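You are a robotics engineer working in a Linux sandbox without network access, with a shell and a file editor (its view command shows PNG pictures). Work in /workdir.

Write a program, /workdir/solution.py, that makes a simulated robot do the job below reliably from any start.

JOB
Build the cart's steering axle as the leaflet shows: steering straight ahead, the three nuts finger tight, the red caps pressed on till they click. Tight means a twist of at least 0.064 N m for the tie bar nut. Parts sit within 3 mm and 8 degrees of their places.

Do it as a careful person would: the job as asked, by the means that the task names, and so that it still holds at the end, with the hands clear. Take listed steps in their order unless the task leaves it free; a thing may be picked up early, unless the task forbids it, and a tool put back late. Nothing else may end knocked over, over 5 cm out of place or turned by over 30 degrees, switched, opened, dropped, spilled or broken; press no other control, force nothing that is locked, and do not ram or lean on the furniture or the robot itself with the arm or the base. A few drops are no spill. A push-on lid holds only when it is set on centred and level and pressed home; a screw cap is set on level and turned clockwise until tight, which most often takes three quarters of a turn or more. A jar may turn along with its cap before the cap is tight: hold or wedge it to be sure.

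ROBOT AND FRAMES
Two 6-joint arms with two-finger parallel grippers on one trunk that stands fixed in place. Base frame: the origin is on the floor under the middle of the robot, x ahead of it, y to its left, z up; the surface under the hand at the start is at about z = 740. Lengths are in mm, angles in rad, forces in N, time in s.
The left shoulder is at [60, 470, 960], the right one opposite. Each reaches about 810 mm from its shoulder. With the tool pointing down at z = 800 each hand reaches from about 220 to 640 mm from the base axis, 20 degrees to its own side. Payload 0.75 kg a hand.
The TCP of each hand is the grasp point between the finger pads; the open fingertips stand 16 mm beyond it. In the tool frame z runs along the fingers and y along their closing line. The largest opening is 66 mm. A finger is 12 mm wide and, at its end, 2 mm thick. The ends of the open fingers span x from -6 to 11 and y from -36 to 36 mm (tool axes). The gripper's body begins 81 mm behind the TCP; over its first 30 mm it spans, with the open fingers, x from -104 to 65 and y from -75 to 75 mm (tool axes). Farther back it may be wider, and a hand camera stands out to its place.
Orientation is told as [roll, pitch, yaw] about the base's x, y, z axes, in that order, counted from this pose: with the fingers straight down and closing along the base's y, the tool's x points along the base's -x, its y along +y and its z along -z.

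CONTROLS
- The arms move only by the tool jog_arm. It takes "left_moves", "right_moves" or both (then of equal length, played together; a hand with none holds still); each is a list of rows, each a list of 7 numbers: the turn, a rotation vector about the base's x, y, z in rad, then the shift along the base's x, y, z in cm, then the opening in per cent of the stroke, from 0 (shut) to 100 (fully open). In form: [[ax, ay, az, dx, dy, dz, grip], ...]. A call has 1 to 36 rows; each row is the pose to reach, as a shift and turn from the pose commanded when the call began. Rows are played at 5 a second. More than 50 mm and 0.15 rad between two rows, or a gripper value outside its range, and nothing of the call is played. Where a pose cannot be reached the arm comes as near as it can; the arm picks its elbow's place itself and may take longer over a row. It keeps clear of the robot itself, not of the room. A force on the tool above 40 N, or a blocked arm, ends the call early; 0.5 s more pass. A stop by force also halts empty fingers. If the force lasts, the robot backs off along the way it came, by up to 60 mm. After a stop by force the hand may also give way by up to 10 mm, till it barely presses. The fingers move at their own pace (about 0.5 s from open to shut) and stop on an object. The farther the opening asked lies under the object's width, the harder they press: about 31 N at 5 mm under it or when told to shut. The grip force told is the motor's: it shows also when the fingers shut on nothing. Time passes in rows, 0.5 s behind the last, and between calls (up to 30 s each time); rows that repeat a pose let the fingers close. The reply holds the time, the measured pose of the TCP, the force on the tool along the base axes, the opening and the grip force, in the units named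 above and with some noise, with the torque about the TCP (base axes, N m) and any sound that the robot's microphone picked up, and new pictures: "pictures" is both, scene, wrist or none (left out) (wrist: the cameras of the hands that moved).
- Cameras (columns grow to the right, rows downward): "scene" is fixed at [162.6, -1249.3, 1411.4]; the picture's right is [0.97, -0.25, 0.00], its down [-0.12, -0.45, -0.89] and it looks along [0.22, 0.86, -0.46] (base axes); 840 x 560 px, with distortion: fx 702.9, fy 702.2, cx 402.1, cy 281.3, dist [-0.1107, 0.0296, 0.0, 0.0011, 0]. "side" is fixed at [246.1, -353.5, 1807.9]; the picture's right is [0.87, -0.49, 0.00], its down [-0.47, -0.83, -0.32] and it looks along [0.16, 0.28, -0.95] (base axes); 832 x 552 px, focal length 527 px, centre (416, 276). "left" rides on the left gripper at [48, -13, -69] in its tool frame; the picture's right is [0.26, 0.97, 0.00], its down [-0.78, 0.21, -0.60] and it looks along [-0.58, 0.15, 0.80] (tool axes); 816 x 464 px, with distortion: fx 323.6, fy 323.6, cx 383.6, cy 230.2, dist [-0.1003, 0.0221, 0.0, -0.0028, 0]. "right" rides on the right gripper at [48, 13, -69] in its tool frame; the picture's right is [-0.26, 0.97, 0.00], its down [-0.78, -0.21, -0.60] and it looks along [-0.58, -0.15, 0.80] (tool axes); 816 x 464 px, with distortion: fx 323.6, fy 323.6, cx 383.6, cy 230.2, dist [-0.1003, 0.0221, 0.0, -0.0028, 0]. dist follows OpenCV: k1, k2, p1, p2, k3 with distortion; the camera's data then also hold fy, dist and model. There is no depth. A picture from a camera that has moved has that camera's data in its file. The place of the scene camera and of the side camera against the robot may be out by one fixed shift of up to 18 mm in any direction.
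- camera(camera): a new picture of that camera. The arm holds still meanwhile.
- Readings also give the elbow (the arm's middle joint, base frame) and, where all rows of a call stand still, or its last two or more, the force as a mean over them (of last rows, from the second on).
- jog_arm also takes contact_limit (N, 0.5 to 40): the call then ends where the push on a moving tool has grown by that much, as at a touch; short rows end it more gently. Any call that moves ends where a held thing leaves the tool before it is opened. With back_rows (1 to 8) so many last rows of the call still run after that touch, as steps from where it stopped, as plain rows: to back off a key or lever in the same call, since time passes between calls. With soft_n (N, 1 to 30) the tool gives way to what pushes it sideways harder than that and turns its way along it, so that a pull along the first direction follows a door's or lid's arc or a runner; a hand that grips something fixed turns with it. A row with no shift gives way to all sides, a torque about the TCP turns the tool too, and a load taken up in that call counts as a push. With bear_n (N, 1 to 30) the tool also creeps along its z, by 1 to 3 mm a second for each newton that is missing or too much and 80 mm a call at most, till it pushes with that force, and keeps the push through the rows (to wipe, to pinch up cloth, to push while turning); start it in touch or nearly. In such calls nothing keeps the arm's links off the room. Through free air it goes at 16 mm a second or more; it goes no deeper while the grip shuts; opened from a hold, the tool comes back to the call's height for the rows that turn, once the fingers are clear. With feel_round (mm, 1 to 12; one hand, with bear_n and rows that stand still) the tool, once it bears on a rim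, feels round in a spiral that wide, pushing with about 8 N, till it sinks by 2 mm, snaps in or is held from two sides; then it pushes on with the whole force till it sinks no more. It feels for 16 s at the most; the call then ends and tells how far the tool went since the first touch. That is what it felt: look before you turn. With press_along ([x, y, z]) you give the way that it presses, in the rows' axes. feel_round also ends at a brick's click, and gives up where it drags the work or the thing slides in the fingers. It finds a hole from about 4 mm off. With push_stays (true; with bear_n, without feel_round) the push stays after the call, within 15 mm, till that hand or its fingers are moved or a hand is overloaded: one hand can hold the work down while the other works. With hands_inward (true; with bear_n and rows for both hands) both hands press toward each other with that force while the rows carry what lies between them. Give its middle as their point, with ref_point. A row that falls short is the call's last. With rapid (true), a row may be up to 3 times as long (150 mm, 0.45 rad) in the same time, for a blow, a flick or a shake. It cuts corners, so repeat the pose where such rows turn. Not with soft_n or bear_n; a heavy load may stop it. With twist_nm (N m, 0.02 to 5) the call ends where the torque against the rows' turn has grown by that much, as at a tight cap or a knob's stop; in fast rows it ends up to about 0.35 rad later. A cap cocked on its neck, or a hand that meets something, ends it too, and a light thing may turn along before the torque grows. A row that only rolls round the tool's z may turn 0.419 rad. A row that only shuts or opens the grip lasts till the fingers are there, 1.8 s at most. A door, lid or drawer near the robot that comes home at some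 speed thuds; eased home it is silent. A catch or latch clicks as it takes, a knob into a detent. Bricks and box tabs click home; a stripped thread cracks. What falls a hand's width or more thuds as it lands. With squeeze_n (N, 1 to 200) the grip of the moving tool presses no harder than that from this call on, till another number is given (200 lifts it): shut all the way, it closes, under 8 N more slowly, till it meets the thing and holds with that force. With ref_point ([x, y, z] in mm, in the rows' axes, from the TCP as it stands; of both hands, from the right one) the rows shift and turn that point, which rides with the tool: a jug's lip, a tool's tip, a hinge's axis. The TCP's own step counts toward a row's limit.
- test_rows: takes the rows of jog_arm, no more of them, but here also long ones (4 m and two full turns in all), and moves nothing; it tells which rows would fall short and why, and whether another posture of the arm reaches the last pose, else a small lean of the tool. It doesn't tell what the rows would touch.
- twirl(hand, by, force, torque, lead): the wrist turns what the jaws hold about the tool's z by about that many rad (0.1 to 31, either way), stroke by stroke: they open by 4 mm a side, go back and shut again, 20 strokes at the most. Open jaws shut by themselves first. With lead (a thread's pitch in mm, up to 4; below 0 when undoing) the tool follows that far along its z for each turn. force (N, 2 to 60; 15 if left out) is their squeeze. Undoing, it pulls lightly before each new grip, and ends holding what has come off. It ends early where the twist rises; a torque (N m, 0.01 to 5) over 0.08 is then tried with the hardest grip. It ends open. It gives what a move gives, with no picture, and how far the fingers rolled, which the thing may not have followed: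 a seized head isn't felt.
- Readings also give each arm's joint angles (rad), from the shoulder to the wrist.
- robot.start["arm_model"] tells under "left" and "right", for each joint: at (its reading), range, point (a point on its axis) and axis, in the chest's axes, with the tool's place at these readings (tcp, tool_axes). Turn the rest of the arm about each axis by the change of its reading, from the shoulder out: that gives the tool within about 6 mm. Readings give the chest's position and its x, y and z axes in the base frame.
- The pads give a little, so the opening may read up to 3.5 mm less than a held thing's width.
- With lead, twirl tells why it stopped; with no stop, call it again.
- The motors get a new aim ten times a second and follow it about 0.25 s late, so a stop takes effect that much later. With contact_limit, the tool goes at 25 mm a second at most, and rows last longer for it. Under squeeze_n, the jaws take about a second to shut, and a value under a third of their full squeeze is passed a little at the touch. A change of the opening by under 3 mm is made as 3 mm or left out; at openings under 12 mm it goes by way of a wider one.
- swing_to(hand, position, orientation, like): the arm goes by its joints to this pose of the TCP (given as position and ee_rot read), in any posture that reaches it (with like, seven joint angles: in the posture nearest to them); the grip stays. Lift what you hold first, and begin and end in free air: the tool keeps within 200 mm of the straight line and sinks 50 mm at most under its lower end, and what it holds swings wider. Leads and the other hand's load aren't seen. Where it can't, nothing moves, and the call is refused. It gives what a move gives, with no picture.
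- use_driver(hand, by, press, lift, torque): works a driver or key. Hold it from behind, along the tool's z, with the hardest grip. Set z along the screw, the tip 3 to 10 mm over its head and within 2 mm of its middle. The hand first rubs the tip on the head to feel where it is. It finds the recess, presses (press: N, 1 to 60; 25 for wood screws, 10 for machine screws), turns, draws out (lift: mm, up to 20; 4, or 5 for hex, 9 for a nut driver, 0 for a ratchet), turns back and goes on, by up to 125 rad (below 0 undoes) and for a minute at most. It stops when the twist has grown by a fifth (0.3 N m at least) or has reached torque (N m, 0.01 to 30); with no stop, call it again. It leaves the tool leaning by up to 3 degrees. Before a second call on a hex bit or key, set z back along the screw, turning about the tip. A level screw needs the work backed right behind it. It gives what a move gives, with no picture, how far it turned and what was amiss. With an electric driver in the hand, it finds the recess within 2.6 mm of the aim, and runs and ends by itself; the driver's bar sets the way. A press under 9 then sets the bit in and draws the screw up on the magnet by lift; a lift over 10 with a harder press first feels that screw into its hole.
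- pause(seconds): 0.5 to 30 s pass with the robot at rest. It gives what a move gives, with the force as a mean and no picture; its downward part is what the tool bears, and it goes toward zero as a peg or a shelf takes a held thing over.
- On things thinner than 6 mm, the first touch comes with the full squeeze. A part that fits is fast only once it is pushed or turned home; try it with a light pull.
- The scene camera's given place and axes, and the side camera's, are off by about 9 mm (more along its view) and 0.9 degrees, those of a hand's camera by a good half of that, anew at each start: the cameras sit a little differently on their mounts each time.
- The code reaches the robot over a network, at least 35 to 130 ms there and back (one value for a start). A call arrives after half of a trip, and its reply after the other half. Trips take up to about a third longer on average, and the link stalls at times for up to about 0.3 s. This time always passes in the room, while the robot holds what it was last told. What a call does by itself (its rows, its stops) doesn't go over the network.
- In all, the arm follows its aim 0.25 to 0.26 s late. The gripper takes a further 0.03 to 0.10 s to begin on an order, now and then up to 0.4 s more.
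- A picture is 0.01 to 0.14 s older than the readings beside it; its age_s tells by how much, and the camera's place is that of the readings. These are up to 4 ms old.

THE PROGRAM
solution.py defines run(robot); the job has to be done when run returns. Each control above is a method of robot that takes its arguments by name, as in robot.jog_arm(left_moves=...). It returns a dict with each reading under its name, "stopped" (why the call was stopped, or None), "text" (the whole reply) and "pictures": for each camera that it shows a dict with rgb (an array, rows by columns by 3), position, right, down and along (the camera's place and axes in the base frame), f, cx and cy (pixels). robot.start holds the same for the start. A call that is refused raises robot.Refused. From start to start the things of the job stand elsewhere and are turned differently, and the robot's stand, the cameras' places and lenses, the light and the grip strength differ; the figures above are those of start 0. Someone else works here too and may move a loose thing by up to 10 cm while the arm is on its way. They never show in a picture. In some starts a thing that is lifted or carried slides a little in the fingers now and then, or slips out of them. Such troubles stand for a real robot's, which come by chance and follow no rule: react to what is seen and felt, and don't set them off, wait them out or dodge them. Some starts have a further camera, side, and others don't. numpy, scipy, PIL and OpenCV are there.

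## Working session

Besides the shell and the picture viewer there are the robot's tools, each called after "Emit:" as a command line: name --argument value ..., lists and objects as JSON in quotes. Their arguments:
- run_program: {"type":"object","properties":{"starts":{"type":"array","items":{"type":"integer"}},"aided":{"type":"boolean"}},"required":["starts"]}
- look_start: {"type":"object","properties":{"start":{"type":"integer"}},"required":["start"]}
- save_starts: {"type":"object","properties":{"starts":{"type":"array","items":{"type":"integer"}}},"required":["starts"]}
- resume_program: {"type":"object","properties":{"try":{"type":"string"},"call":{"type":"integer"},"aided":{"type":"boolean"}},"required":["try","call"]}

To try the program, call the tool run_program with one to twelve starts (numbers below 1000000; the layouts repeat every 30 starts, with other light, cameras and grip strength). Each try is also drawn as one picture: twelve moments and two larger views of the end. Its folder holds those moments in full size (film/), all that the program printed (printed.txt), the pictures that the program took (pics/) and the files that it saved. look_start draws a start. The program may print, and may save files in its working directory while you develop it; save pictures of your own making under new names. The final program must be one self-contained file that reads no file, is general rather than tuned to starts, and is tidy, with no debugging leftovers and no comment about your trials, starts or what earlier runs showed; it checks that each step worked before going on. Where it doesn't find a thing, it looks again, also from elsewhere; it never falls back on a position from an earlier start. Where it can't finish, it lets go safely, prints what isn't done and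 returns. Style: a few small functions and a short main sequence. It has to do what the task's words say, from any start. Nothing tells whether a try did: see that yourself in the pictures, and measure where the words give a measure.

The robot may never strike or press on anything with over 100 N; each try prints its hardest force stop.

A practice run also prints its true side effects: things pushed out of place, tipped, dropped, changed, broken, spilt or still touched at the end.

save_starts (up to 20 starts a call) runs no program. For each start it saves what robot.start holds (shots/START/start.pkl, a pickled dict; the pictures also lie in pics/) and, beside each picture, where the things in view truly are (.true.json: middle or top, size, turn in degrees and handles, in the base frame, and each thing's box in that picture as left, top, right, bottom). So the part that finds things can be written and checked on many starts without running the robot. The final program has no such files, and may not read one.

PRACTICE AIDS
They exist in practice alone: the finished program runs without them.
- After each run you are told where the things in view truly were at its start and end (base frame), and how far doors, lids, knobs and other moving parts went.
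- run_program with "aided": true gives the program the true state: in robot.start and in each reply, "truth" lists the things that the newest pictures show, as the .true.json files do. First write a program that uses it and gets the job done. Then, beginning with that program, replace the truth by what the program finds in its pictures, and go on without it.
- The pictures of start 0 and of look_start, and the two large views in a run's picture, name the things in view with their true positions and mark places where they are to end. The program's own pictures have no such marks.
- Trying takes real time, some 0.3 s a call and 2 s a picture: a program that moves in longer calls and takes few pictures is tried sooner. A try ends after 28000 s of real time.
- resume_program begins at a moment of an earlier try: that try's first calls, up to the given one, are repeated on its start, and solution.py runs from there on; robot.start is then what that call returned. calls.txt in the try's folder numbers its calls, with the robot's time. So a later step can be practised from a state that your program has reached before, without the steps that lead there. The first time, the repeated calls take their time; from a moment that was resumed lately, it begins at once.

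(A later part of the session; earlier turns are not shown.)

```bash
cd /workdir && wc -l src/* && df -h /tmp | tail -1
```

```text
   169 src/a_geometry.py
   174 src/b_models.py
   140 src/c_view.py
   210 src/d_arm.py
    49 src/e_calibration.py
   401 src/f_finding.py
    89 src/g_moving.py
   199 src/h_planning.py
   332 src/i_actions.py
   175 src/j_fastening.py
   112 src/k_main.py
  2050 total
/dev/vda        252G  6.2G   75G   8% /
```

```bash
cd /workdir && cat src/i_actions.py
```

```text
# ---------------------------------------------------------------- picking up and putting down

def examine(bench, part, views):
    """Takes a part's pose from fresh views, or strikes it off the bench if they do not show it."""
    T, score, _ = locate(part.kind, part.middle, 6 + part.kind.radius / 6, views, bench.scene(part), bench.relief(part))
    say('examine', part.kind.name, round(score, 2), carry(T, part.kind.middle), 'moved', carry(T, part.kind.middle) - part.middle, 'tilt', round(np.degrees(angle_between(T[:3, 2], Z))))  # dev
    event('examine', part.kind, T, views, bench.parts, bench.parts.index(part))  # dev
    if score < (0 if part.kind.turns > 1 else 0.3):
        bench.strike_off(part)
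        raise Trouble(f'the {part.kind.name} is not where it was seen')
    part.pose = T


def feasible(plan, part):
    if np.isinf(plan.cost):
        raise Trouble(f'no hand can take the {part.kind.name}')
    return plan


def approach(bench, part, seat):
    """Looks at a part from two sides, ending over it. Gives the plan to carry it."""
    plan = plan_carry(bench, part, seat)
    if np.isinf(plan.cost):
        arm = bench.nearest_arm(part.middle)
        first = look_at(bench, arm, part.middle, 150 + part.kind.radius, floor=12)
        examine(bench, part, [first, look_at(bench, arm, part.middle, 150 + part.kind.radius, [first.tool] * 2, 12)])
        plan = feasible(plan_carry(bench, part, seat), part)
    arm, hover = plan.arm, shifted(plan.tool, Z * HOVER)
    views = [look_at(bench, arm, part.middle, 125 + 0.6 * part.kind.radius, [hover] * 2, 12)]
    arm.width = min(STROKE, plan.width + 30)
    travel(bench, arm, hover, picture=True)
    examine(bench, part, views + [arm.look()])
    plan = feasible(plan_carry(bench, part, seat, [arm]), part)
    say('plan', arm.hand, round(plan.cost, 1), plan.final, plan.goal[:3, 3], 'tilt', round(np.degrees(angle_between(plan.tool[:3, 2], -Z))))  # dev
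    return plan


def take_hold(bench, part, plan):
    """Comes down on a part and shuts the fingers, which centre it between them."""
    arm, hover = plan.arm, shifted(plan.tool, Z * HOVER)
    arm.width = plan.width + ROOM
    if norm(gap(arm.tool(), hover) * (1, 1, 1, 60, 60, 60)) > 15:
        travel(bench, arm, hover)
    arm.slide(shifted(plan.tool, Z * 18))
    arm.slide(shifted(plan.tool, Z * 8))
    arm.slide(plan.tool, touch=True)
    say('at grasp', gap(plan.tool, arm.tool()) * [1, 1, 1, 57, 57, 57])  # dev
    arm.trim(plan.tool, tolerance=1.8, tries=2)
    if bench.relief(part).clearance(carry(plan.tool, hand_points(arm.width))) < 0.5:
        arm.slide(shifted(plan.tool, -3 * Z), touch=True)
    arm.grip(0)
    say('gripped', gap(plan.tool, arm.tool()) * [1, 1, 1, 57, 57, 57], arm.opening, 'of', plan.width)  # dev
    arm.load, arm.held = part, inverse(arm.tool()) @ part.pose
    arm.held[1, 3] = (inverse(plan.tool) @ part.pose)[1, 3]


def pick_up(bench, part, plan):
    take_hold(bench, part, plan)
    if not plan.arm.holds(plan.width):
        let_go(plan.arm, max(plan.width, plan.arm.opening), HOVER)
        bench.strike_off(part)
        raise Trouble(f'the fingers have missed the {part.kind.name}')
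    plan.arm.slide(shifted(plan.tool, Z * HOVER), picture=True)
    check_hold(bench, plan.arm, plan.width)


def pose_in_hand(kind, T, view, scene):
    """A held part's pose and the share of its edges that fits, allowing that it has slid between the pads, or pivoted if it is round."""
    pad, best, pivots = view.tool @ pose(PAD), (T, -1), (0, -0.3, 0.3) if kind.turns > 6 else (0,)
    spread = [2, 0.6, 1.2, 0.02, 0.1 if kind.turns > 6 else 0.03, 0.02] if kind.turns > 1 else [2, 0.3, 1.5, 0.02, 0.06, 0.06]
    for rise, slide, pivot in itertools.product((0, 2.5, -2.5), (0, -2.5, 2.5), pivots):
        found = refine(kind, pad @ nudge((slide, 0, rise, 0, pivot, 0)) @ inverse(pad) @ T, [view], scene, spread, (14, 8, 4, 2.5), pad)
        best = found if found[1] > best[1] + 0.12 else best
        if best[1] > (0.45 if pivot == pivots[-1] else 0.6):
            break
    return best


def check_hold(bench, arm, width):
    """Makes sure that the part is in the hand, and measures how it lies there. Gives the share of its edges that fits."""
    view, kind = arm.look(), arm.load.kind
    if not arm.holds(width):
        raise Trouble(f'the {kind.name} is not between the fingers')
    T, share = pose_in_hand(kind, arm.carried, view, bench.scene())
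    event('held', kind, T, [view], bench.parts, bench.parts.index(arm.load))  # dev
    held = inverse(arm.tool()) @ T
    say('in hand', round(share, 2), arm.opening, carry(held @ inverse(arm.held), PAD) - PAD, np.degrees(turn_of(held @ inverse(arm.held))))  # dev
    arm.held, arm.load.pose = held, T
    return share


def let_go(arm, width, rise):
    """Takes the load off the arm's springs, opens the fingers and lifts the hand for a picture."""
    arm.slack = np.zeros(6)
    arm.follow([arm.q], touch=True)
    if arm.load is not None:
        arm.load.pose, arm.load = arm.carried, None
    arm.grip(width + PLAY)
    arm.rise(rise, picture=True)


def lower(arm, goal, **options):
    """Moves the held part straight to a pose. Gives how far from it the part stays."""
    arm.slide(goal @ inverse(arm.held), **options)
    return arm.carried[:3, 3] - goal[:3, 3]


def set_down(bench, arm, goal, width):
    part, goal = arm.load, rested(arm.load.kind, goal, bench.relief())
    travel(bench, arm, shifted(goal, Z * 25) @ inverse(arm.held))
    lower(arm, shifted(goal, Z * 6))
    lower(arm, shifted(goal, -Z), touch=True)
    say('set down', gap(goal, arm.carried) * [1, 1, 1, 57, 57, 57])  # dev
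    let_go(arm, width, HOVER)
    examine(bench, part, [arm.look()])


def seek(bench, kind):
    """Looks for a missing part, first round where the last one went missing and then over the whole table."""
    near = bench.nearest_arm(bench.lost)
    sweep = [(arm, np.array([x, y * arm.side, 0.0]), 0.8 * distance) for arm in sorted(bench.arms, key=lambda arm: arm is not near)
             for x, y, distance in SURVEY[::-1]]
    views = []
    for arm, place, distance in [(near, bench.lost, distance) for distance in (220, 220, 260, 150)] + sweep:
        with contextlib.suppress(Trouble):
            views.append(look_at(bench, arm, place, distance, [view.tool for view in views if view.aims_near(place)], 25))
        if len(views) % 2 == 0:
            bench.take_stock(views[-6:], [kind])
        if kind not in bench.missing():
            return
    if not bench.loose(kind):
        raise Stuck(f'no {kind.name} is to be found')


def recover(bench, seat=None):
    """After trouble: lays down what a hand still holds, and strikes off what it has lost, unless that is in its seat."""
    for arm in bench.arms:
        part = arm.load
        if part is not None:
            part.pose = arm.carried
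            arm.rise(max(10, PIN_TOP + 15 - part.pose[2, 3]), picture=True)
            if arm.opening > 8:
                lay_aside(bench, arm)
                continue
            arm.load = None
            if seat and norm((part.pose - seat.pose)[:2, 3]) < 12:
                check_seat(bench, arm, part, seat)
            else:
                bench.strike_off(part)


def lay_aside(bench, arm):
    part = arm.load
    poses = pose([BAR_REST]) if part.kind is TIE_BAR else free_places(bench, part, part.middle, YAWS @ part.pose[:3, :3])[:200]
    tools = shifted(poses, Z * 8) @ inverse(arm.held)
    costs = hand_cost(arm, tools, arm.opening + PLAY, bench.relief()).clip(0, 100)
    costs += 1000 * ~(arm.reaches(shifted(tools, -8 * Z)) & arm.reaches(shifted(tools, Z * HOVER)))
    set_down(bench, arm, poses[costs.argmin()], arm.opening)


# ---------------------------------------------------------------- fitting parts

def likeliest(tried):
    """The offset from the sighted place at which a pin most likely is, given those at which it was not."""
    offsets = np.mgrid[-4:4.1:0.25, -4:4.1:0.25, 0:1].reshape(3, -1).T
    odds = np.exp(-(norm(offsets, axis=1) / 2.6) ** 2)
    for offset in tried:
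        odds *= 1 - 0.7 * np.exp(-(norm((offsets - offset)[:, :2], axis=1) / 1.8) ** 2)
    return offsets[odds.argmax()]


def line_up(bench, plan, seat, aside):
    """Looks at the held part and its host, and holds it just over its pin. Gives its pose in the seat as the camera sees that."""
    arm = plan.arm
    lower(arm, pose(seat.pose[:3, 3] + aside + Z * (seat.rise + 8), plan.goal[:3, :3]), picture=True)
    check_hold(bench, arm, plan.width)
    if angle_between(arm.held[2, :3], plan.release[:3, 2] @ plan.goal[:3, :3]) > 0.45:
        raise Trouble(f'the {arm.load.kind.name} has turned between the fingers')
    shift = bench.track(arm.look(), seat.host)
    goal = pose(seat.pose[:3, 3] + shift, plan.goal[:3, :3])
    lower(arm, shifted(goal, aside + Z * (seat.rise + 3.5)))
    arm.trim(shifted(goal, aside + Z * (seat.rise + 3)), arm.held, 0.8)
    say('lined up', aside[:2], gap(goal, arm.carried) * [1, 1, 1, 57, 57, 57])  # dev
    return goal


def offers(bench, plan, seat, depth):
    """Lowers the held part on its pin again and again, round about the sighted place. Yields its pose in the seat and its miss."""
    arm, tried = plan.arm, []
    travel(bench, arm, shifted(plan.goal, Z * (seat.rise + 20)) @ inverse(arm.held))
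    for _ in range(12):
        aside = likeliest(tried)
        goal = line_up(bench, plan, seat, aside)
        aim, thin = shifted(goal, aside + Z * (seat.rise - depth)), arm.load.kind is WASHER
        lower(arm, aim, touch=True, picture=thin)
        say('threading', gap(goal, arm.carried) * [1, 1, 1, 57, 57, 57], 'rise', seat.rise, arm.reply[arm.hand + '_force'])  # dev
        fits = not thin or check_hold(bench, arm, plan.width) > 0.3 and arm.load.tilt < 0.3
        miss = (arm.carried - aim)[:3, 3]
        if fits:
            yield goal, miss
        tried.append(aside + miss)
        arm.rise(14)
    raise Trouble(f'the {arm.load.kind.name} does not go on its pin')


def slide_down(arm, goal):
    """Takes a part that is started on its pin down to its seat, pushing harder and rocking it where it binds."""
    stalls = 0
    while stalls < 6:
        start = arm.carried[2, 3] - goal[2, 3]
        if start < (2.5 if stalls < 2 else 5):
            return
        over, rock = max(start - 16, -2.5 - 2 * min(stalls, 3)), turn(Z * 1.9 * stalls) @ X * 0.025 * (stalls > 1)
        left = over + lower(arm, pose(goal[:3, 3] + Z * over, turn(rock) @ goal[:3, :3]), touch=True)[2]
        say('down', stalls, gap(goal, arm.carried) * [1, 1, 1, 57, 57, 57], arm.reply[arm.hand + '_force'])  # dev
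        stalls += left > start - 4
    raise Trouble(f'the {arm.load.kind.name} sticks on its pin')


def brass_beside(view, place):
    """The share of the places just beside a stud that look like brass."""
    side = unit(np.cross(place - view.eye, Z))
    points = place + np.array([[Z * z + side * aside for aside in (-5.8, -5, 5, 5.8)] for z in (-3, -1, 1, 3)])
    return (TESTS['brass'](*view.colours(view.pixels(points))) > 0).mean()


def seat_score(bench, part, view):
    """How well a picture agrees with a part lying in its seat."""
    shift, scene = bench.track(view, part if part.kind in LINKS else part.seat.host, 0.3), bench.scene(part)
    if part.kind is NUT:
        say('seat nut', brass_beside(view, carry(part.seat.host.pose, (LEVER, 0, NUT_START - 1)) + shift))  # dev
        return brass_beside(view, carry(part.seat.host.pose, (LEVER, 0, NUT_START - 1)) + shift) - 0.3
    height, reaches = (1, (5, 3, 2)) if part.kind is WASHER else (4, (12, 6, 3, 2))
    T, share = refine(part.kind, shifted(part.pose, shift), [view], scene, [0.5, 0.5, height, 0.01, 0.01, 0.01], reaches, part.seat.pose)
    overlap, area = agreement(part.kind, T[None], [Patch(view, part.middle, part.kind.radius + 15, scene)])[:, 0]
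    say('seat', part.kind.name, round(overlap / max(area, 1), 2), round(share, 2), T[:3, 3] - shift - part.seat.pose[:3, 3])  # dev
    event('seat', part.kind, T, [view], bench.parts, bench.parts.index(part))  # dev
    return min(overlap / max(area, 1), 4 * share - 1.25 if part.kind is WASHER else 1)


def check_seat(bench, arm, part, seat):
    """Makes sure, from several sides if need be, that a part that has left the hand lies in its seat and not on top of its pin."""
    part.pose, part.seat = pose(seat.pose[:3, 3], righting(part.pose[:3, 2]) @ part.pose[:3, :3]), seat
    views = [arm.look()]
    scores = [seat_score(bench, part, views[-1])]
    for distance in (190, 150, 230):
        if max(scores) < 0.1:
            views.append(look_at(bench, arm, part.middle, distance + 0.5 * part.kind.radius, [view.tool for view in views], 20))
            scores.append(seat_score(bench, part, views[-1]))
    if max(scores) < -0.2:
        part.pose, part.seat = shifted(part.pose, Z * seat.rise), None
        examine(bench, part, views[-3:])
        if norm((part.pose - seat.pose)[:3, 3]) > 3:
            raise Trouble(f'the {part.kind.name} is not in its seat')
        part.seat = seat


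def slide_on(bench, plan, seat):
    """Slides the held part down its pin or stud."""
    arm, part = plan.arm, plan.arm.load
    goal = next(goal for goal, miss in offers(bench, plan, seat, 8) if miss[2] < 3.8 and norm(miss[:2]) < 4)
    slide_down(arm, shifted(goal, Z * seat.drop))
    let_go(arm, plan.width, max(seat.rise + 10, HOVER))
    check_seat(bench, arm, part, seat)


def draw_near(bench, bar, seat):
    """Draws the tie bar along its rests, if that makes for a much better grip."""
    def cost(T):
        lying, bar.pose = bar.pose, T
        carrying, bar.pose = plan_carry(bench, bar, seat).cost, lying
        return carrying + (0 if T is lying else 2 + plan_haul(bench, bar, T, relief).cost / 4)
    relief = bench.relief(bar)
    goal = min([bar.pose] + [pose(np.add(BAR_REST, (-10, 40 * arm.side, 0))) for arm in bench.arms], key=cost)
    if goal is not bar.pose:
        arm = plan_haul(bench, bar, goal, relief).arm
        examine(bench, bar, [look_at(bench, arm, carry(bar.pose, Y * 70 * arm.side), 230)])
        plan = feasible(plan_haul(bench, bar, goal, relief), bar)
        take_hold(bench, bar, plan)
        plan.arm.slide(plan.release)
        plan.arm.trim(plan.release, tolerance=12)
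        let_go(plan.arm, plan.width + 5, HOVER)
        bar.pose = goal


def move_aside(bench, part):
    """Takes a loose part to a place on the board where the links do not come."""
    for _ in range(3):
        spots = [T[:3, 3] for T in free_places(bench, part, part.middle, YAWS[:1]) if not swept(T[:3, 3], 45)]
        seat = min((Seat(bench.beam, spot, HOVER) for spot in spots[:4]), key=lambda seat: plan_carry(bench, part, seat).cost, default=None)
        if seat is None or not swept(part.middle, 25 if part.kind is DRAWBAR_PIN else 40):
            return
        plan = approach(bench, part, seat)
        pick_up(bench, part, plan)
        set_down(bench, plan.arm, plan.release @ plan.arm.held, plan.width)


def uncover(bench, part, seat):
    """Swings a link off a part that lies under it. If the seat swings too, the part is first brought out into the open."""
    swing = plan_uncovering(bench, part)
    if swing:
        say('uncover', part.kind.name, part.middle, swing[0].kind.name, swing[1])  # dev
        stands_at(bench, *swing, 0.1)
        if swing[0] is seat.host or bench.tied:
            move_aside(bench, part)
            raise Trouble(f'the {part.kind.name} lay under the steering')


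def fit(bench, kind, seat, method=slide_on):
    """Fetches a part of this kind, by way of the board if need be, and fits it. Gives the part in the seat."""
    recover(bench, seat)
    for _ in range(5):
        if bench.occupant(kind, seat):
            return bench.occupant(kind, seat)
        mark(bench, kind.name)  # dev
        if kind in bench.missing():
            seek(bench, kind)
        perched = [part for part in bench.loose(kind) if norm((part.pose - seat.pose)[:3, 3] - Z * seat.rise) < 9]
        part = min(perched or bench.loose(kind), key=lambda part: plan_carry(bench, part, seat).cost)
        if kind is TIE_BAR:
            draw_near(bench, part, seat)
        elif kind.turns > 1 and not perched:
            uncover(bench, part, seat)
        plan = approach(bench, part, seat)
        pick_up(bench, part, plan)
        if plan.final:
            plan.goal = shifted(plan.goal, -Z * seat.drop)
            method(bench, plan, seat)
        else:
            set_down(bench, plan.arm, plan.release @ plan.arm.held, plan.width)
    raise Trouble(f'the {kind.name} has not come to its seat')
```

```bash
cd /workdir && cat src/a_geometry.py src/b_models.py
```

```text
"""Builds the cart's steering axle as its leaflet shows, with two arms and their hand cameras.

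All places are in the jig's frame: the origin lies on the board under the middle kingpin, x points
away from the robot, y to its left and z up. Lengths are in mm and angles in rad.
"""
import contextlib
import functools
import itertools

import cv2
import numpy as np
from scipy import ndimage
from scipy.spatial import ConvexHull
from scipy.spatial.transform import Rotation

X, Y, Z = np.eye(3)
DOWN = np.diag([-1.0, 1.0, -1.0])
norm = np.linalg.norm


# ---------------------------------------------------------------- poses and solids

def unit(v):
    return v / np.maximum(norm(v, axis=-1, keepdims=True), 1e-12)


def turn(vector):
    vector = np.asarray(vector, float)
    return cv2.Rodrigues(vector)[0] if vector.ndim == 1 else Rotation.from_rotvec(vector).as_matrix()


def turn_of(rotation):
    return Rotation.from_matrix(rotation[:3, :3]).as_rotvec()


def pose(place=(0, 0, 0), rotation=np.eye(3)):
    T = np.zeros(np.broadcast_shapes(np.shape(place)[:-1], rotation.shape[:-2]) + (4, 4))
    T[..., :3, :3], T[..., :3, 3], T[..., 3, 3] = rotation, place, 1
    return T


def nudge(six):
    """The pose made of a shift and a rotation vector."""
    return pose(six[:3], turn(six[3:]))


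def inverse(T):
    return pose(-T[:3, :3].T @ T[:3, 3], T[:3, :3].T)


def carry(T, points):
    return np.asarray(points, float) @ np.swapaxes(T[..., :3, :3], -1, -2) + (T[:3, 3] if T.ndim == 2 else T[..., None, :3, 3])


def shifted(T, by):
    return pose(T[..., :3, 3] + by, T[..., :3, :3])


def wrap(angle):
    return (angle + np.pi) % (2 * np.pi) - np.pi


def yaw_of(T):
    return np.arctan2(T[1, 0] - T[0, 1], T[0, 0] + T[1, 1])


def angle_between(a, b):
    return np.arccos(np.clip(unit(a) @ unit(b), -1, 1))


def righting(axis):
    """The smallest rotation that takes this axis to the vertical."""
    return turn(unit(np.cross(axis, Z) + 1e-9 * X) * angle_between(axis, Z))


class Solid:
    """A convex solid of one colour, with sample points along its edges."""

    def __init__(self, colour, corners, step=2.5):
        hull = ConvexHull(corners)
        self.colour, self.corners = colour, hull.points[hull.vertices]
        self.planes = np.unique(hull.equations.round(5), axis=0)
        self.middle = (self.corners.min(0) + self.corners.max(0)) / 2
        self.radius = norm(self.corners - self.middle, axis=1).max()
        rows = []
        for face, corner in itertools.product(range(len(hull.simplices)), range(3)):
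            other = hull.neighbors[face, corner]
            first, second = hull.equations[face, :3], hull.equations[other, :3]
            if other > face and first @ second < 0.9999:
                a, b = hull.points[np.delete(hull.simplices[face], corner)]
                count = max(1, round(norm(b - a) / step))
                rows += [[a + (b - a) * (i + 0.5) / count, unit(b - a), first, second] for i in range(count)]
        self.samples = np.array(rows).transpose(1, 0, 2)

    def surface(self, cell):
        """Patches of the faces, about a cell wide: their middles, and their normals times their areas."""
        hull, random = ConvexHull(self.corners), np.random.default_rng(0)
        a, b, c = hull.points[hull.simplices].transpose(1, 0, 2)
        areas = norm(np.cross(b - a, c - a), axis=1) / 2
        faces = random.choice(len(areas), 20000, p=areas / areas.sum())
        points = (hull.points[hull.simplices[faces]] * random.dirichlet(np.ones(3), len(faces))[..., None]).sum(1)
        normals = hull.equations[faces, :3]
        keys = np.c_[np.floor((points - self.middle) / cell), (1.3 * normals).round()]
        groups = np.unique(keys, axis=0, return_inverse=True)[1].ravel()
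        sums = np.array([np.bincount(groups, column) for column in np.c_[points, normals, np.ones(len(faces))].T]).T
        sums = sums[sums[:, 6] > 0.15 * np.median(sums[:, 6])]
        return sums[:, :3] / sums[:, 6:], sums[:, 3:6] * areas.sum() / len(faces)

    def outline(self, eye):
        """Points and tangents of the silhouette as seen from the eye."""
        points, tangents, first, second = self.samples
        a, b = ((eye - points) * first).sum(1), ((eye - points) * second).sum(1)
        edge = a * b < 0
        sign = np.sign((np.cross(points - eye, tangents) * (first + second)).sum(1))
        return points[edge], (tangents * sign[:, None])[edge]

    def depth(self, eye, rays):
        """How far each ray goes till it meets the solid."""
        far = np.full(len(rays), np.inf)
        to = self.middle - eye
        along = rays @ to
        near = np.flatnonzero((to @ to - along ** 2 < self.radius ** 2) & (along > -self.radius))
        if len(near):
            slope = rays[near] @ self.planes[:, :3].T + 1e-12
            t = -(self.planes[:, :3] @ eye + self.planes[:, 3]) / slope
            enter, leave = np.where(slope < 0, t, 0).max(1), np.where(slope > 0, t, np.inf).min(1)
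            far[near] = np.where(enter < leave, enter, np.inf)
        return far


def thinned(points, cell):
    return points[np.unique((points / cell).round(), axis=0, return_index=True)[1]]


def circle(x, y, radius, sides=32):
    angles = np.arange(sides) * 2 * np.pi / sides
    return np.c_[x + radius * np.cos(angles), y + radius * np.sin(angles)]


def rounded(x0, x1, y0, y1, radius):
    return np.vstack([circle(x, y, radius, 16) for x in (x0 + radius, x1 - radius) for y in (y0 + radius, y1 - radius)])


def plate(colour, z0, z1, *outlines, step=2.5):
    points = np.vstack(outlines)
    return Solid(colour, np.vstack([np.c_[points, np.full(len(points), z)] for z in (z0, z1)]), step)


def box(colour, x0, x1, y0, y1, z0, z1, step=2.5):
    return plate(colour, z0, z1, list(itertools.product((x0, x1), (y0, y1))), step=step)


def lathe(colour, profile, x=0, y=0, place=np.eye(4), sides=32):
    """A turned solid from its (radius, height) profile."""
    rings = [np.c_[circle(x, y, radius, sides), np.full(sides, z)] for radius, z in profile]
    return Solid(colour, carry(place, np.vstack(rings)), 1.5)


def cast(eye, rays, scene):
    """For each ray the distance to the first solid of the scene, and that solid's colour."""
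    far, colour = np.full(len(rays), np.inf), np.full(len(rays), '', 'U8')
    for solids, T in scene:
        own_eye, own_rays = (eye - T[:3, 3]) @ T[:3, :3], rays @ T[:3, :3]
        for solid in solids:
            depth = solid.depth(own_eye, own_rays)
            colour[depth < far] = solid.colour
            far = np.minimum(far, depth)
    return far, colour

# ---------------------------------------------------------------- what things look like

WOODS = {'board', 'table', 'block'}
WOOD_COLOURS = {'board': np.array([200.0, 168.0, 108.0]), 'table': np.array([165.0, 122.0, 72.0])}

# For finding edges: signals of the linear channels that fall at a thing's outline, and the backgrounds where they do.
SIGNALS = {
    'black': (lambda r, g, b: -25 * r ** 0.55, WOODS | {'stand'}),
    'board': (lambda r, g, b: 35 * g ** 0.62, {'table'}),
    'block': (lambda r, g, b: -18 * g ** 0.62, {'board'}),
    'white': (lambda r, g, b: 45 * (b + 0.02) / (r + 0.04), WOODS | {'mirror', 'rim', 'stand'}),
    'red': (lambda r, g, b: 30 * (0.8 * r - 1.3 * g), WOODS | {'black', 'mirror', 'white', 'hand'}),
    'orange': (lambda r, g, b: 30 * (0.8 * r - 1.2 * g), WOODS | {'black', 'mirror', 'hand'}),
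    'blue': (lambda r, g, b: 30 * (b - 0.7 * r), WOODS | {'black', 'brass', 'mirror', 'hand'}),
    'brass': (lambda r, g, b: -60 * (b + 0.01) / (g + 0.02), WOODS | {'black', 'blue', 'white', 'hand'}),
    'any': (lambda *channels: -30 * norm(np.gradient(np.sqrt(channels), axis=2), axis=0).cumsum(1), {'black', 'hand', 'white', 'rim'}),
}
GLOSSY = ['white', 'rim', 'hole']

# For finding things: margins that are over 0 on a colour, and over 1 where it is plain.
TESTS = {
    'black': lambda r, g, b: np.min([((62 + 6 * (b - 0.8 * r)).clip(62, 120) - r) / 15, (1.6 * r + 20 - b) / 6, (b - 0.48 * r + 3) / 3], 0),
    'white': lambda r, g, b: np.minimum((b - 0.655 * r) / (0.05 * r + 1), np.minimum(r - 62, 1.15 * r - b) / 12),
    'rim': lambda r, g, b: TESTS['white'](r, g, b),
    'red': lambda r, g, b: np.minimum((0.68 * r - 14 - g) / 6, (0.18 * r + 1 - g + b) / (0.04 * r + 1)),
    'orange': lambda r, g, b: np.minimum((0.6 * r - 6 - g) / 8, (g - b - 0.2 * r) / (0.04 * r + 1)),
    'blue': lambda r, g, b: np.minimum(b - 1.05 * r - 12, b - g - 10) / 6,
    'brass': lambda r, g, b: np.minimum((0.5 * g - 2 - b) / (0.05 * g + 1), (g - 0.56 * r) / 4),
    'wood': lambda r, g, b: np.minimum((0.655 * r - b) / (0.05 * r + 1), (r - 45) / 15),
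}

WOOD_HUES = {'white': (1, 0.84, 0.56), 'rim': (1, 0.84, 0.56), 'brass': (1, 0.84, 0.51), 'red': (1, 0.8, 0.5), 'orange': (1, 0.8, 0.5)}
LOOKALIKES = {'white': GLOSSY, 'rim': GLOSSY, 'brass': [*GLOSSY, 'black', 'block', 'stand'], 'orange': ['block', 'stand']}

TABLE_TOP, BEAM_TOP, PIN_TOP = -12.0, 24.7, 74.7
BOARD_X, BOARD_Y = (-134.4, 184.0), (-419.0, 419.0)
PINS, LEVER, PLATE, STUD_TOP, HUB_TOP = (-140.0, 0.0, 140.0), 80.0, 4.0, 30.3, 32.0
PEGS, BAR_REST = [(-43.4, y, 9.0) for y in (-232, -284, -336)], (153.0, 0.0, 14.0)


def both(function):
    return [solid for side in (-1, 1) for solid in function(side)]


def beam():
    section = rounded(-12.5, 12.5, 0, BEAM_TOP, 2)
    tube = Solid('black', [(x, y, z) for x, z in section for y in (-165, 165)])
    tabs = [plate('black', 0, 2.3, rounded(-45, 45, y - 14, y + 14, 4)) for y in (-85, 85)]
    pins = [lathe('mirror', [(6, BEAM_TOP), (6, PIN_TOP - 1.5), (4.6, PIN_TOP - 0.3)], 0, y) for y in PINS]
    return [tube] + tabs + pins + [lathe('white', [(4.8, PIN_TOP - 0.3), (4.8, PIN_TOP)], 0, y) for y in PINS]


def blocks(side):
    return [box('block', -23, 23, side * 165.5, side * 175.5, 0, 17.4),
            *both(lambda end: [box('block', end * 13, end * 23, side * 110.5, side * 165.5, 0, 17.4)]),
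            box('stand', 132, 173, side * 94, side * 106, 0, 14), box('stand', 44, 65, side * 315, side * 326, 0, 11)]


def finger(side):
    """A finger in the tool's frame at no opening: its tip exactly, the rest generously."""
    def frustum(colour, *faces):
        return Solid(colour, [(x, side * y, z) for xs, ys, z in faces for x in xs for y in ys], 1.0)
    bulge = [(x, side * y, z) for x, z in circle(8, -42, 19, 12) for y in (5, 30)]
    return [frustum('black', ((-1.6, 8.4), (0, 1.7), 15.8), ((-15, 15.2), (3.6, 19), -22)),
            frustum('hand', ((-14, 16), (3, 19), -17), ((-28, 22), (7, 40), -81)), Solid('hand', bulge, 10)]


JIG = [box('table', -190, 480, -750, 750, -40, TABLE_TOP, 200), box('board', *BOARD_X, *BOARD_Y, TABLE_TOP, 0, 10),
       *beam(), *both(blocks), lathe('block', [(12.7, 0), (12.7, 21)], -95, -125),
       *[lathe('stand', [(6.5, 0), (6.5, 9)], x, y) for x, y, _ in PEGS]]
FINGERS = {side: finger(side) for side in (-1, 1)}
FINGER_SKIN = np.vstack([thinned(solid.samples[0], cell) for solid, cell in zip(FINGERS[1], (4, 10, 12))])
FINGERTIPS = np.array([(-1.6, 0, 15.8), (8.4, 0, 15.8)])
BODY_SKIN = np.vstack([np.mgrid[x:65:6j, -75:75:7j, z:z + 1].reshape(3, -1).T for x, z in ((-35, -81), (-104, -100), (-104, -150))])


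class Kind:
    """A kind of part. Its frame lies as it is fitted, with the origin at the lower mouth of its bore.

    A grip is the point between the pads, the closing direction, the width and a cost.
    A round part looks the same after one of its so many turns, and an even one also upside down.
    A handle is a set of grips by which the part is moved without being lifted.
    """

    def __init__(self, name, colour, solids, grips, turns=1, even=False, rests=(0,), marks=None, handle=None):
        self.name, self.colour, self.solids, self.turns, self.even = name, colour, solids, turns, even
        self.grips, self.handle = grips, handle and Kind(name, colour, solids, handle, marks=[None])
        self.rests = [[tilt] for tilt in rests]
        self.slants = [0.4, 0.8, 1.2, 1.9, 2.3, 2.7] if turns > 1 else [0.1, 0.2, 0.35, 0.55]
        corners = np.vstack([solid.corners for solid in solids])
        self.middle, self.height = (corners.min(0) + corners.max(0)) / 2, corners[:, 2].max()
        self.radius = norm(corners - self.middle, axis=1).max()
        self.skin = thinned(np.vstack([solid.samples[0] for solid in solids]), 3.5 if self.radius < 100 else 6)
        self.marks = marks or [self.open_surface(solid) for solid in solids if solid.colour in TESTS]

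    def open_surface(self, solid):
        """The patches of one of its solids that no other hides."""
        points, areas = solid.surface(np.clip(self.radius / 4.5 if self.radius < 120 else 8, 2, 0.6 * solid.radius))
        hidden = [(points @ other.planes[:, :3].T + other.planes[:, 3] < 0.02).all(1) for other in self.solids if other is not solid and other.colour != 'hole']
        keep = ~np.any(hidden + [np.zeros(len(points), bool)], 0)
        return solid.colour, (points - 0.9 * unit(areas))[keep], areas[keep] * (3 if solid.colour == 'brass' else 1)


def faced_ring(radius, height):
    """A ring of which only the faces have a colour of their own."""
    return [lathe('rim', [(radius - 0.05, 0.1), (radius - 0.05, height - 0.1)]),
            *[lathe('white', [(radius, z), (radius, z + 0.1)]) for z in (0, height - 0.1)]]


def hub_and_stud():
    return [lathe('black', [(10.7, 0), (10.7, HUB_TOP)]),
            lathe('brass', [(4, PLATE), (4, STUD_TOP - 1.4), (2.6, STUD_TOP)], LEVER)]


def plate_grips(x, width):
    return [((x, 0, 1.5), side * Y, width, 100 / abs(x) - 1.4) for side in (-1, 1)]


def edge_grips(y, width):
    """Grips across the tie bar, which holds even if the closing line slants."""
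    return [((0, y, 0.5), turn(Y * slant)[:, 0] * side, width, 4 * abs(slant)) for slant in np.arange(-6, 7) * 0.07 for side in (-1, 1)]


def across(width, *heights):
    return [(Z * height, Y, width, 0.3 * rank) for rank, height in enumerate(heights)]


def hub_grips(weight):
    """Grips on a hub, the better the more they close along the line to where its weight lies."""
    return [(Z * height, (*closing, 0), 21.6, cost + abs(closing @ (weight[1], -weight[0])) / 10)
            for closing in circle(0, 0, 1, 24) for height, cost in ((17, 0), (25, 0.7))]


def knuckle(name, side):
    outward = pose(Z * 17, turn(-X * side * np.pi / 2))
    solids = [plate('black', 0, PLATE, circle(0, 0, 11), circle(LEVER, 0, 11)), *hub_and_stud(),
              lathe('black', [(9, 5), (9, 16.6)], place=outward), lathe('white', [(5.9, 16.6), (5.9, 66)], place=outward)]
    return Kind(name, 'black', solids, hub_grips((18, 14 * side)), handle=plate_grips(64, 22) + plate_grips(52, 22))


def yoke():
    waist = [(x, side * y) for x, y in ((-40, 16), (-12, 23), (20, 23)) for side in (-1, 1)]
    solids = [plate('black', 0, PLATE, outline) for outline in (rounded(-94, -10, -16, 16, 12.5), [*waist, *rounded(50, 92, -15.3, 15.3, 12)])]
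    return Kind('yoke', 'black', solids + hub_and_stud(), hub_grips((4, 0)), handle=plate_grips(-70, 32) + plate_grips(-50, 32))


def tie_bar():
    outlines = [rounded(-10.6, 10.6, -20, 151.2, 4), [*circle(0, -141, 10.6), (-10.6, 20), (10.6, 20)],
                [(side * x, end * y) for x, y in ((17.8, 2), (17, 6.5), (10.6, 30)) for side in (-1, 1) for end in (-1, 1)]]
    grips, ends = edge_grips(0, 34.5) + [(0 * Z, side * X, 34.5, 1) for side in (-1, 1)], edge_grips(-128, 21) + edge_grips(128, 21)
    return Kind('tie bar', 'black', [plate('black', 0, PLATE, outline) for outline in outlines], grips, handle=ends)


def leaflet():
    slope = pose(Z * TABLE_TOP, turn(-Y * 1.08))
    paper = [(x, y, 0) for x in (4, 30, 70) for y in (-200, 200)] + [(4, y, 0) for y in range(-180, 181, 30)]
    around = [(-7, y, TABLE_TOP) for y in range(-200, 201, 40)] + [(x, y, TABLE_TOP) for x in (0, 8) for y in (-212, 212)]
    marks = [('white', carry(slope, paper), np.tile(slope[:3, 2], (len(paper), 1))), ('wood', np.array(around), np.tile(Z, (len(around), 1)))]
    sheet = carry(slope, box('paper', 0, 290, -206, 206, -3, 0, 100).corners)
    return Kind('leaflet', 'white', [Solid('paper', np.vstack([sheet, sheet * (1, 1, 0) + (20, 0, TABLE_TOP)]), 50)], [], marks=marks)


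COLLAR = Kind('thrust collar', 'white', faced_ring(12.3, 8), across(24.6, 5, 7), 24, True, (0, np.pi / 2))
WASHER = Kind('washer', 'white', faced_ring(10.3, 2) + [lathe('hole', [(4.4, z), (4.4, z + 0.1)]) for z in (-0.02, 1.92)], across(20, 1, 0), 24, True)
SPACER = Kind('spacer', 'blue', [lathe('blue', [(7.8, 0), (7.8, 10)])], across(15.6, 5.5, 7.5), 24, True, (0, np.pi / 2))
CAP = Kind('red cap', 'red', [lathe('red', [(11, 0), (11, 11.5), (9, 14)])], across(22, 7, 9), 24, rests=(0, np.pi / 2, np.pi))
NUT = Kind('nut', 'brass', [lathe('brass', [(7.4, 0), (7.4, 5.5)], sides=6), lathe('brass', [(6.2, 5), (6.2, 7.5), (5.5, 8)])],
           [((-2.6, 0, 4.3), Y, 13, 0), ((0, 2.6, 4), X, 14.6, 3)], 6, rests=(0, np.pi / 2, np.pi))
DRAWBAR_PIN = Kind('drawbar pin', 'orange', [lathe('mirror', [(4, 0), (4, 30)]), lathe('orange', [(10, 30), (10, 42), (8.5, 44)])],
                   across(20, 36), 24, rests=(0, 1.37, np.pi))
BEAM = Kind('beam', 'black', JIG[1:], [], marks=[None])
YOKE, TIE_BAR, LEAFLET = yoke(), tie_bar(), leaflet()
RIGHT_KNUCKLE, LEFT_KNUCKLE = knuckle('right knuckle', -1), knuckle('left knuckle', 1)
LINKS = (RIGHT_KNUCKLE, YOKE, LEFT_KNUCKLE)
```

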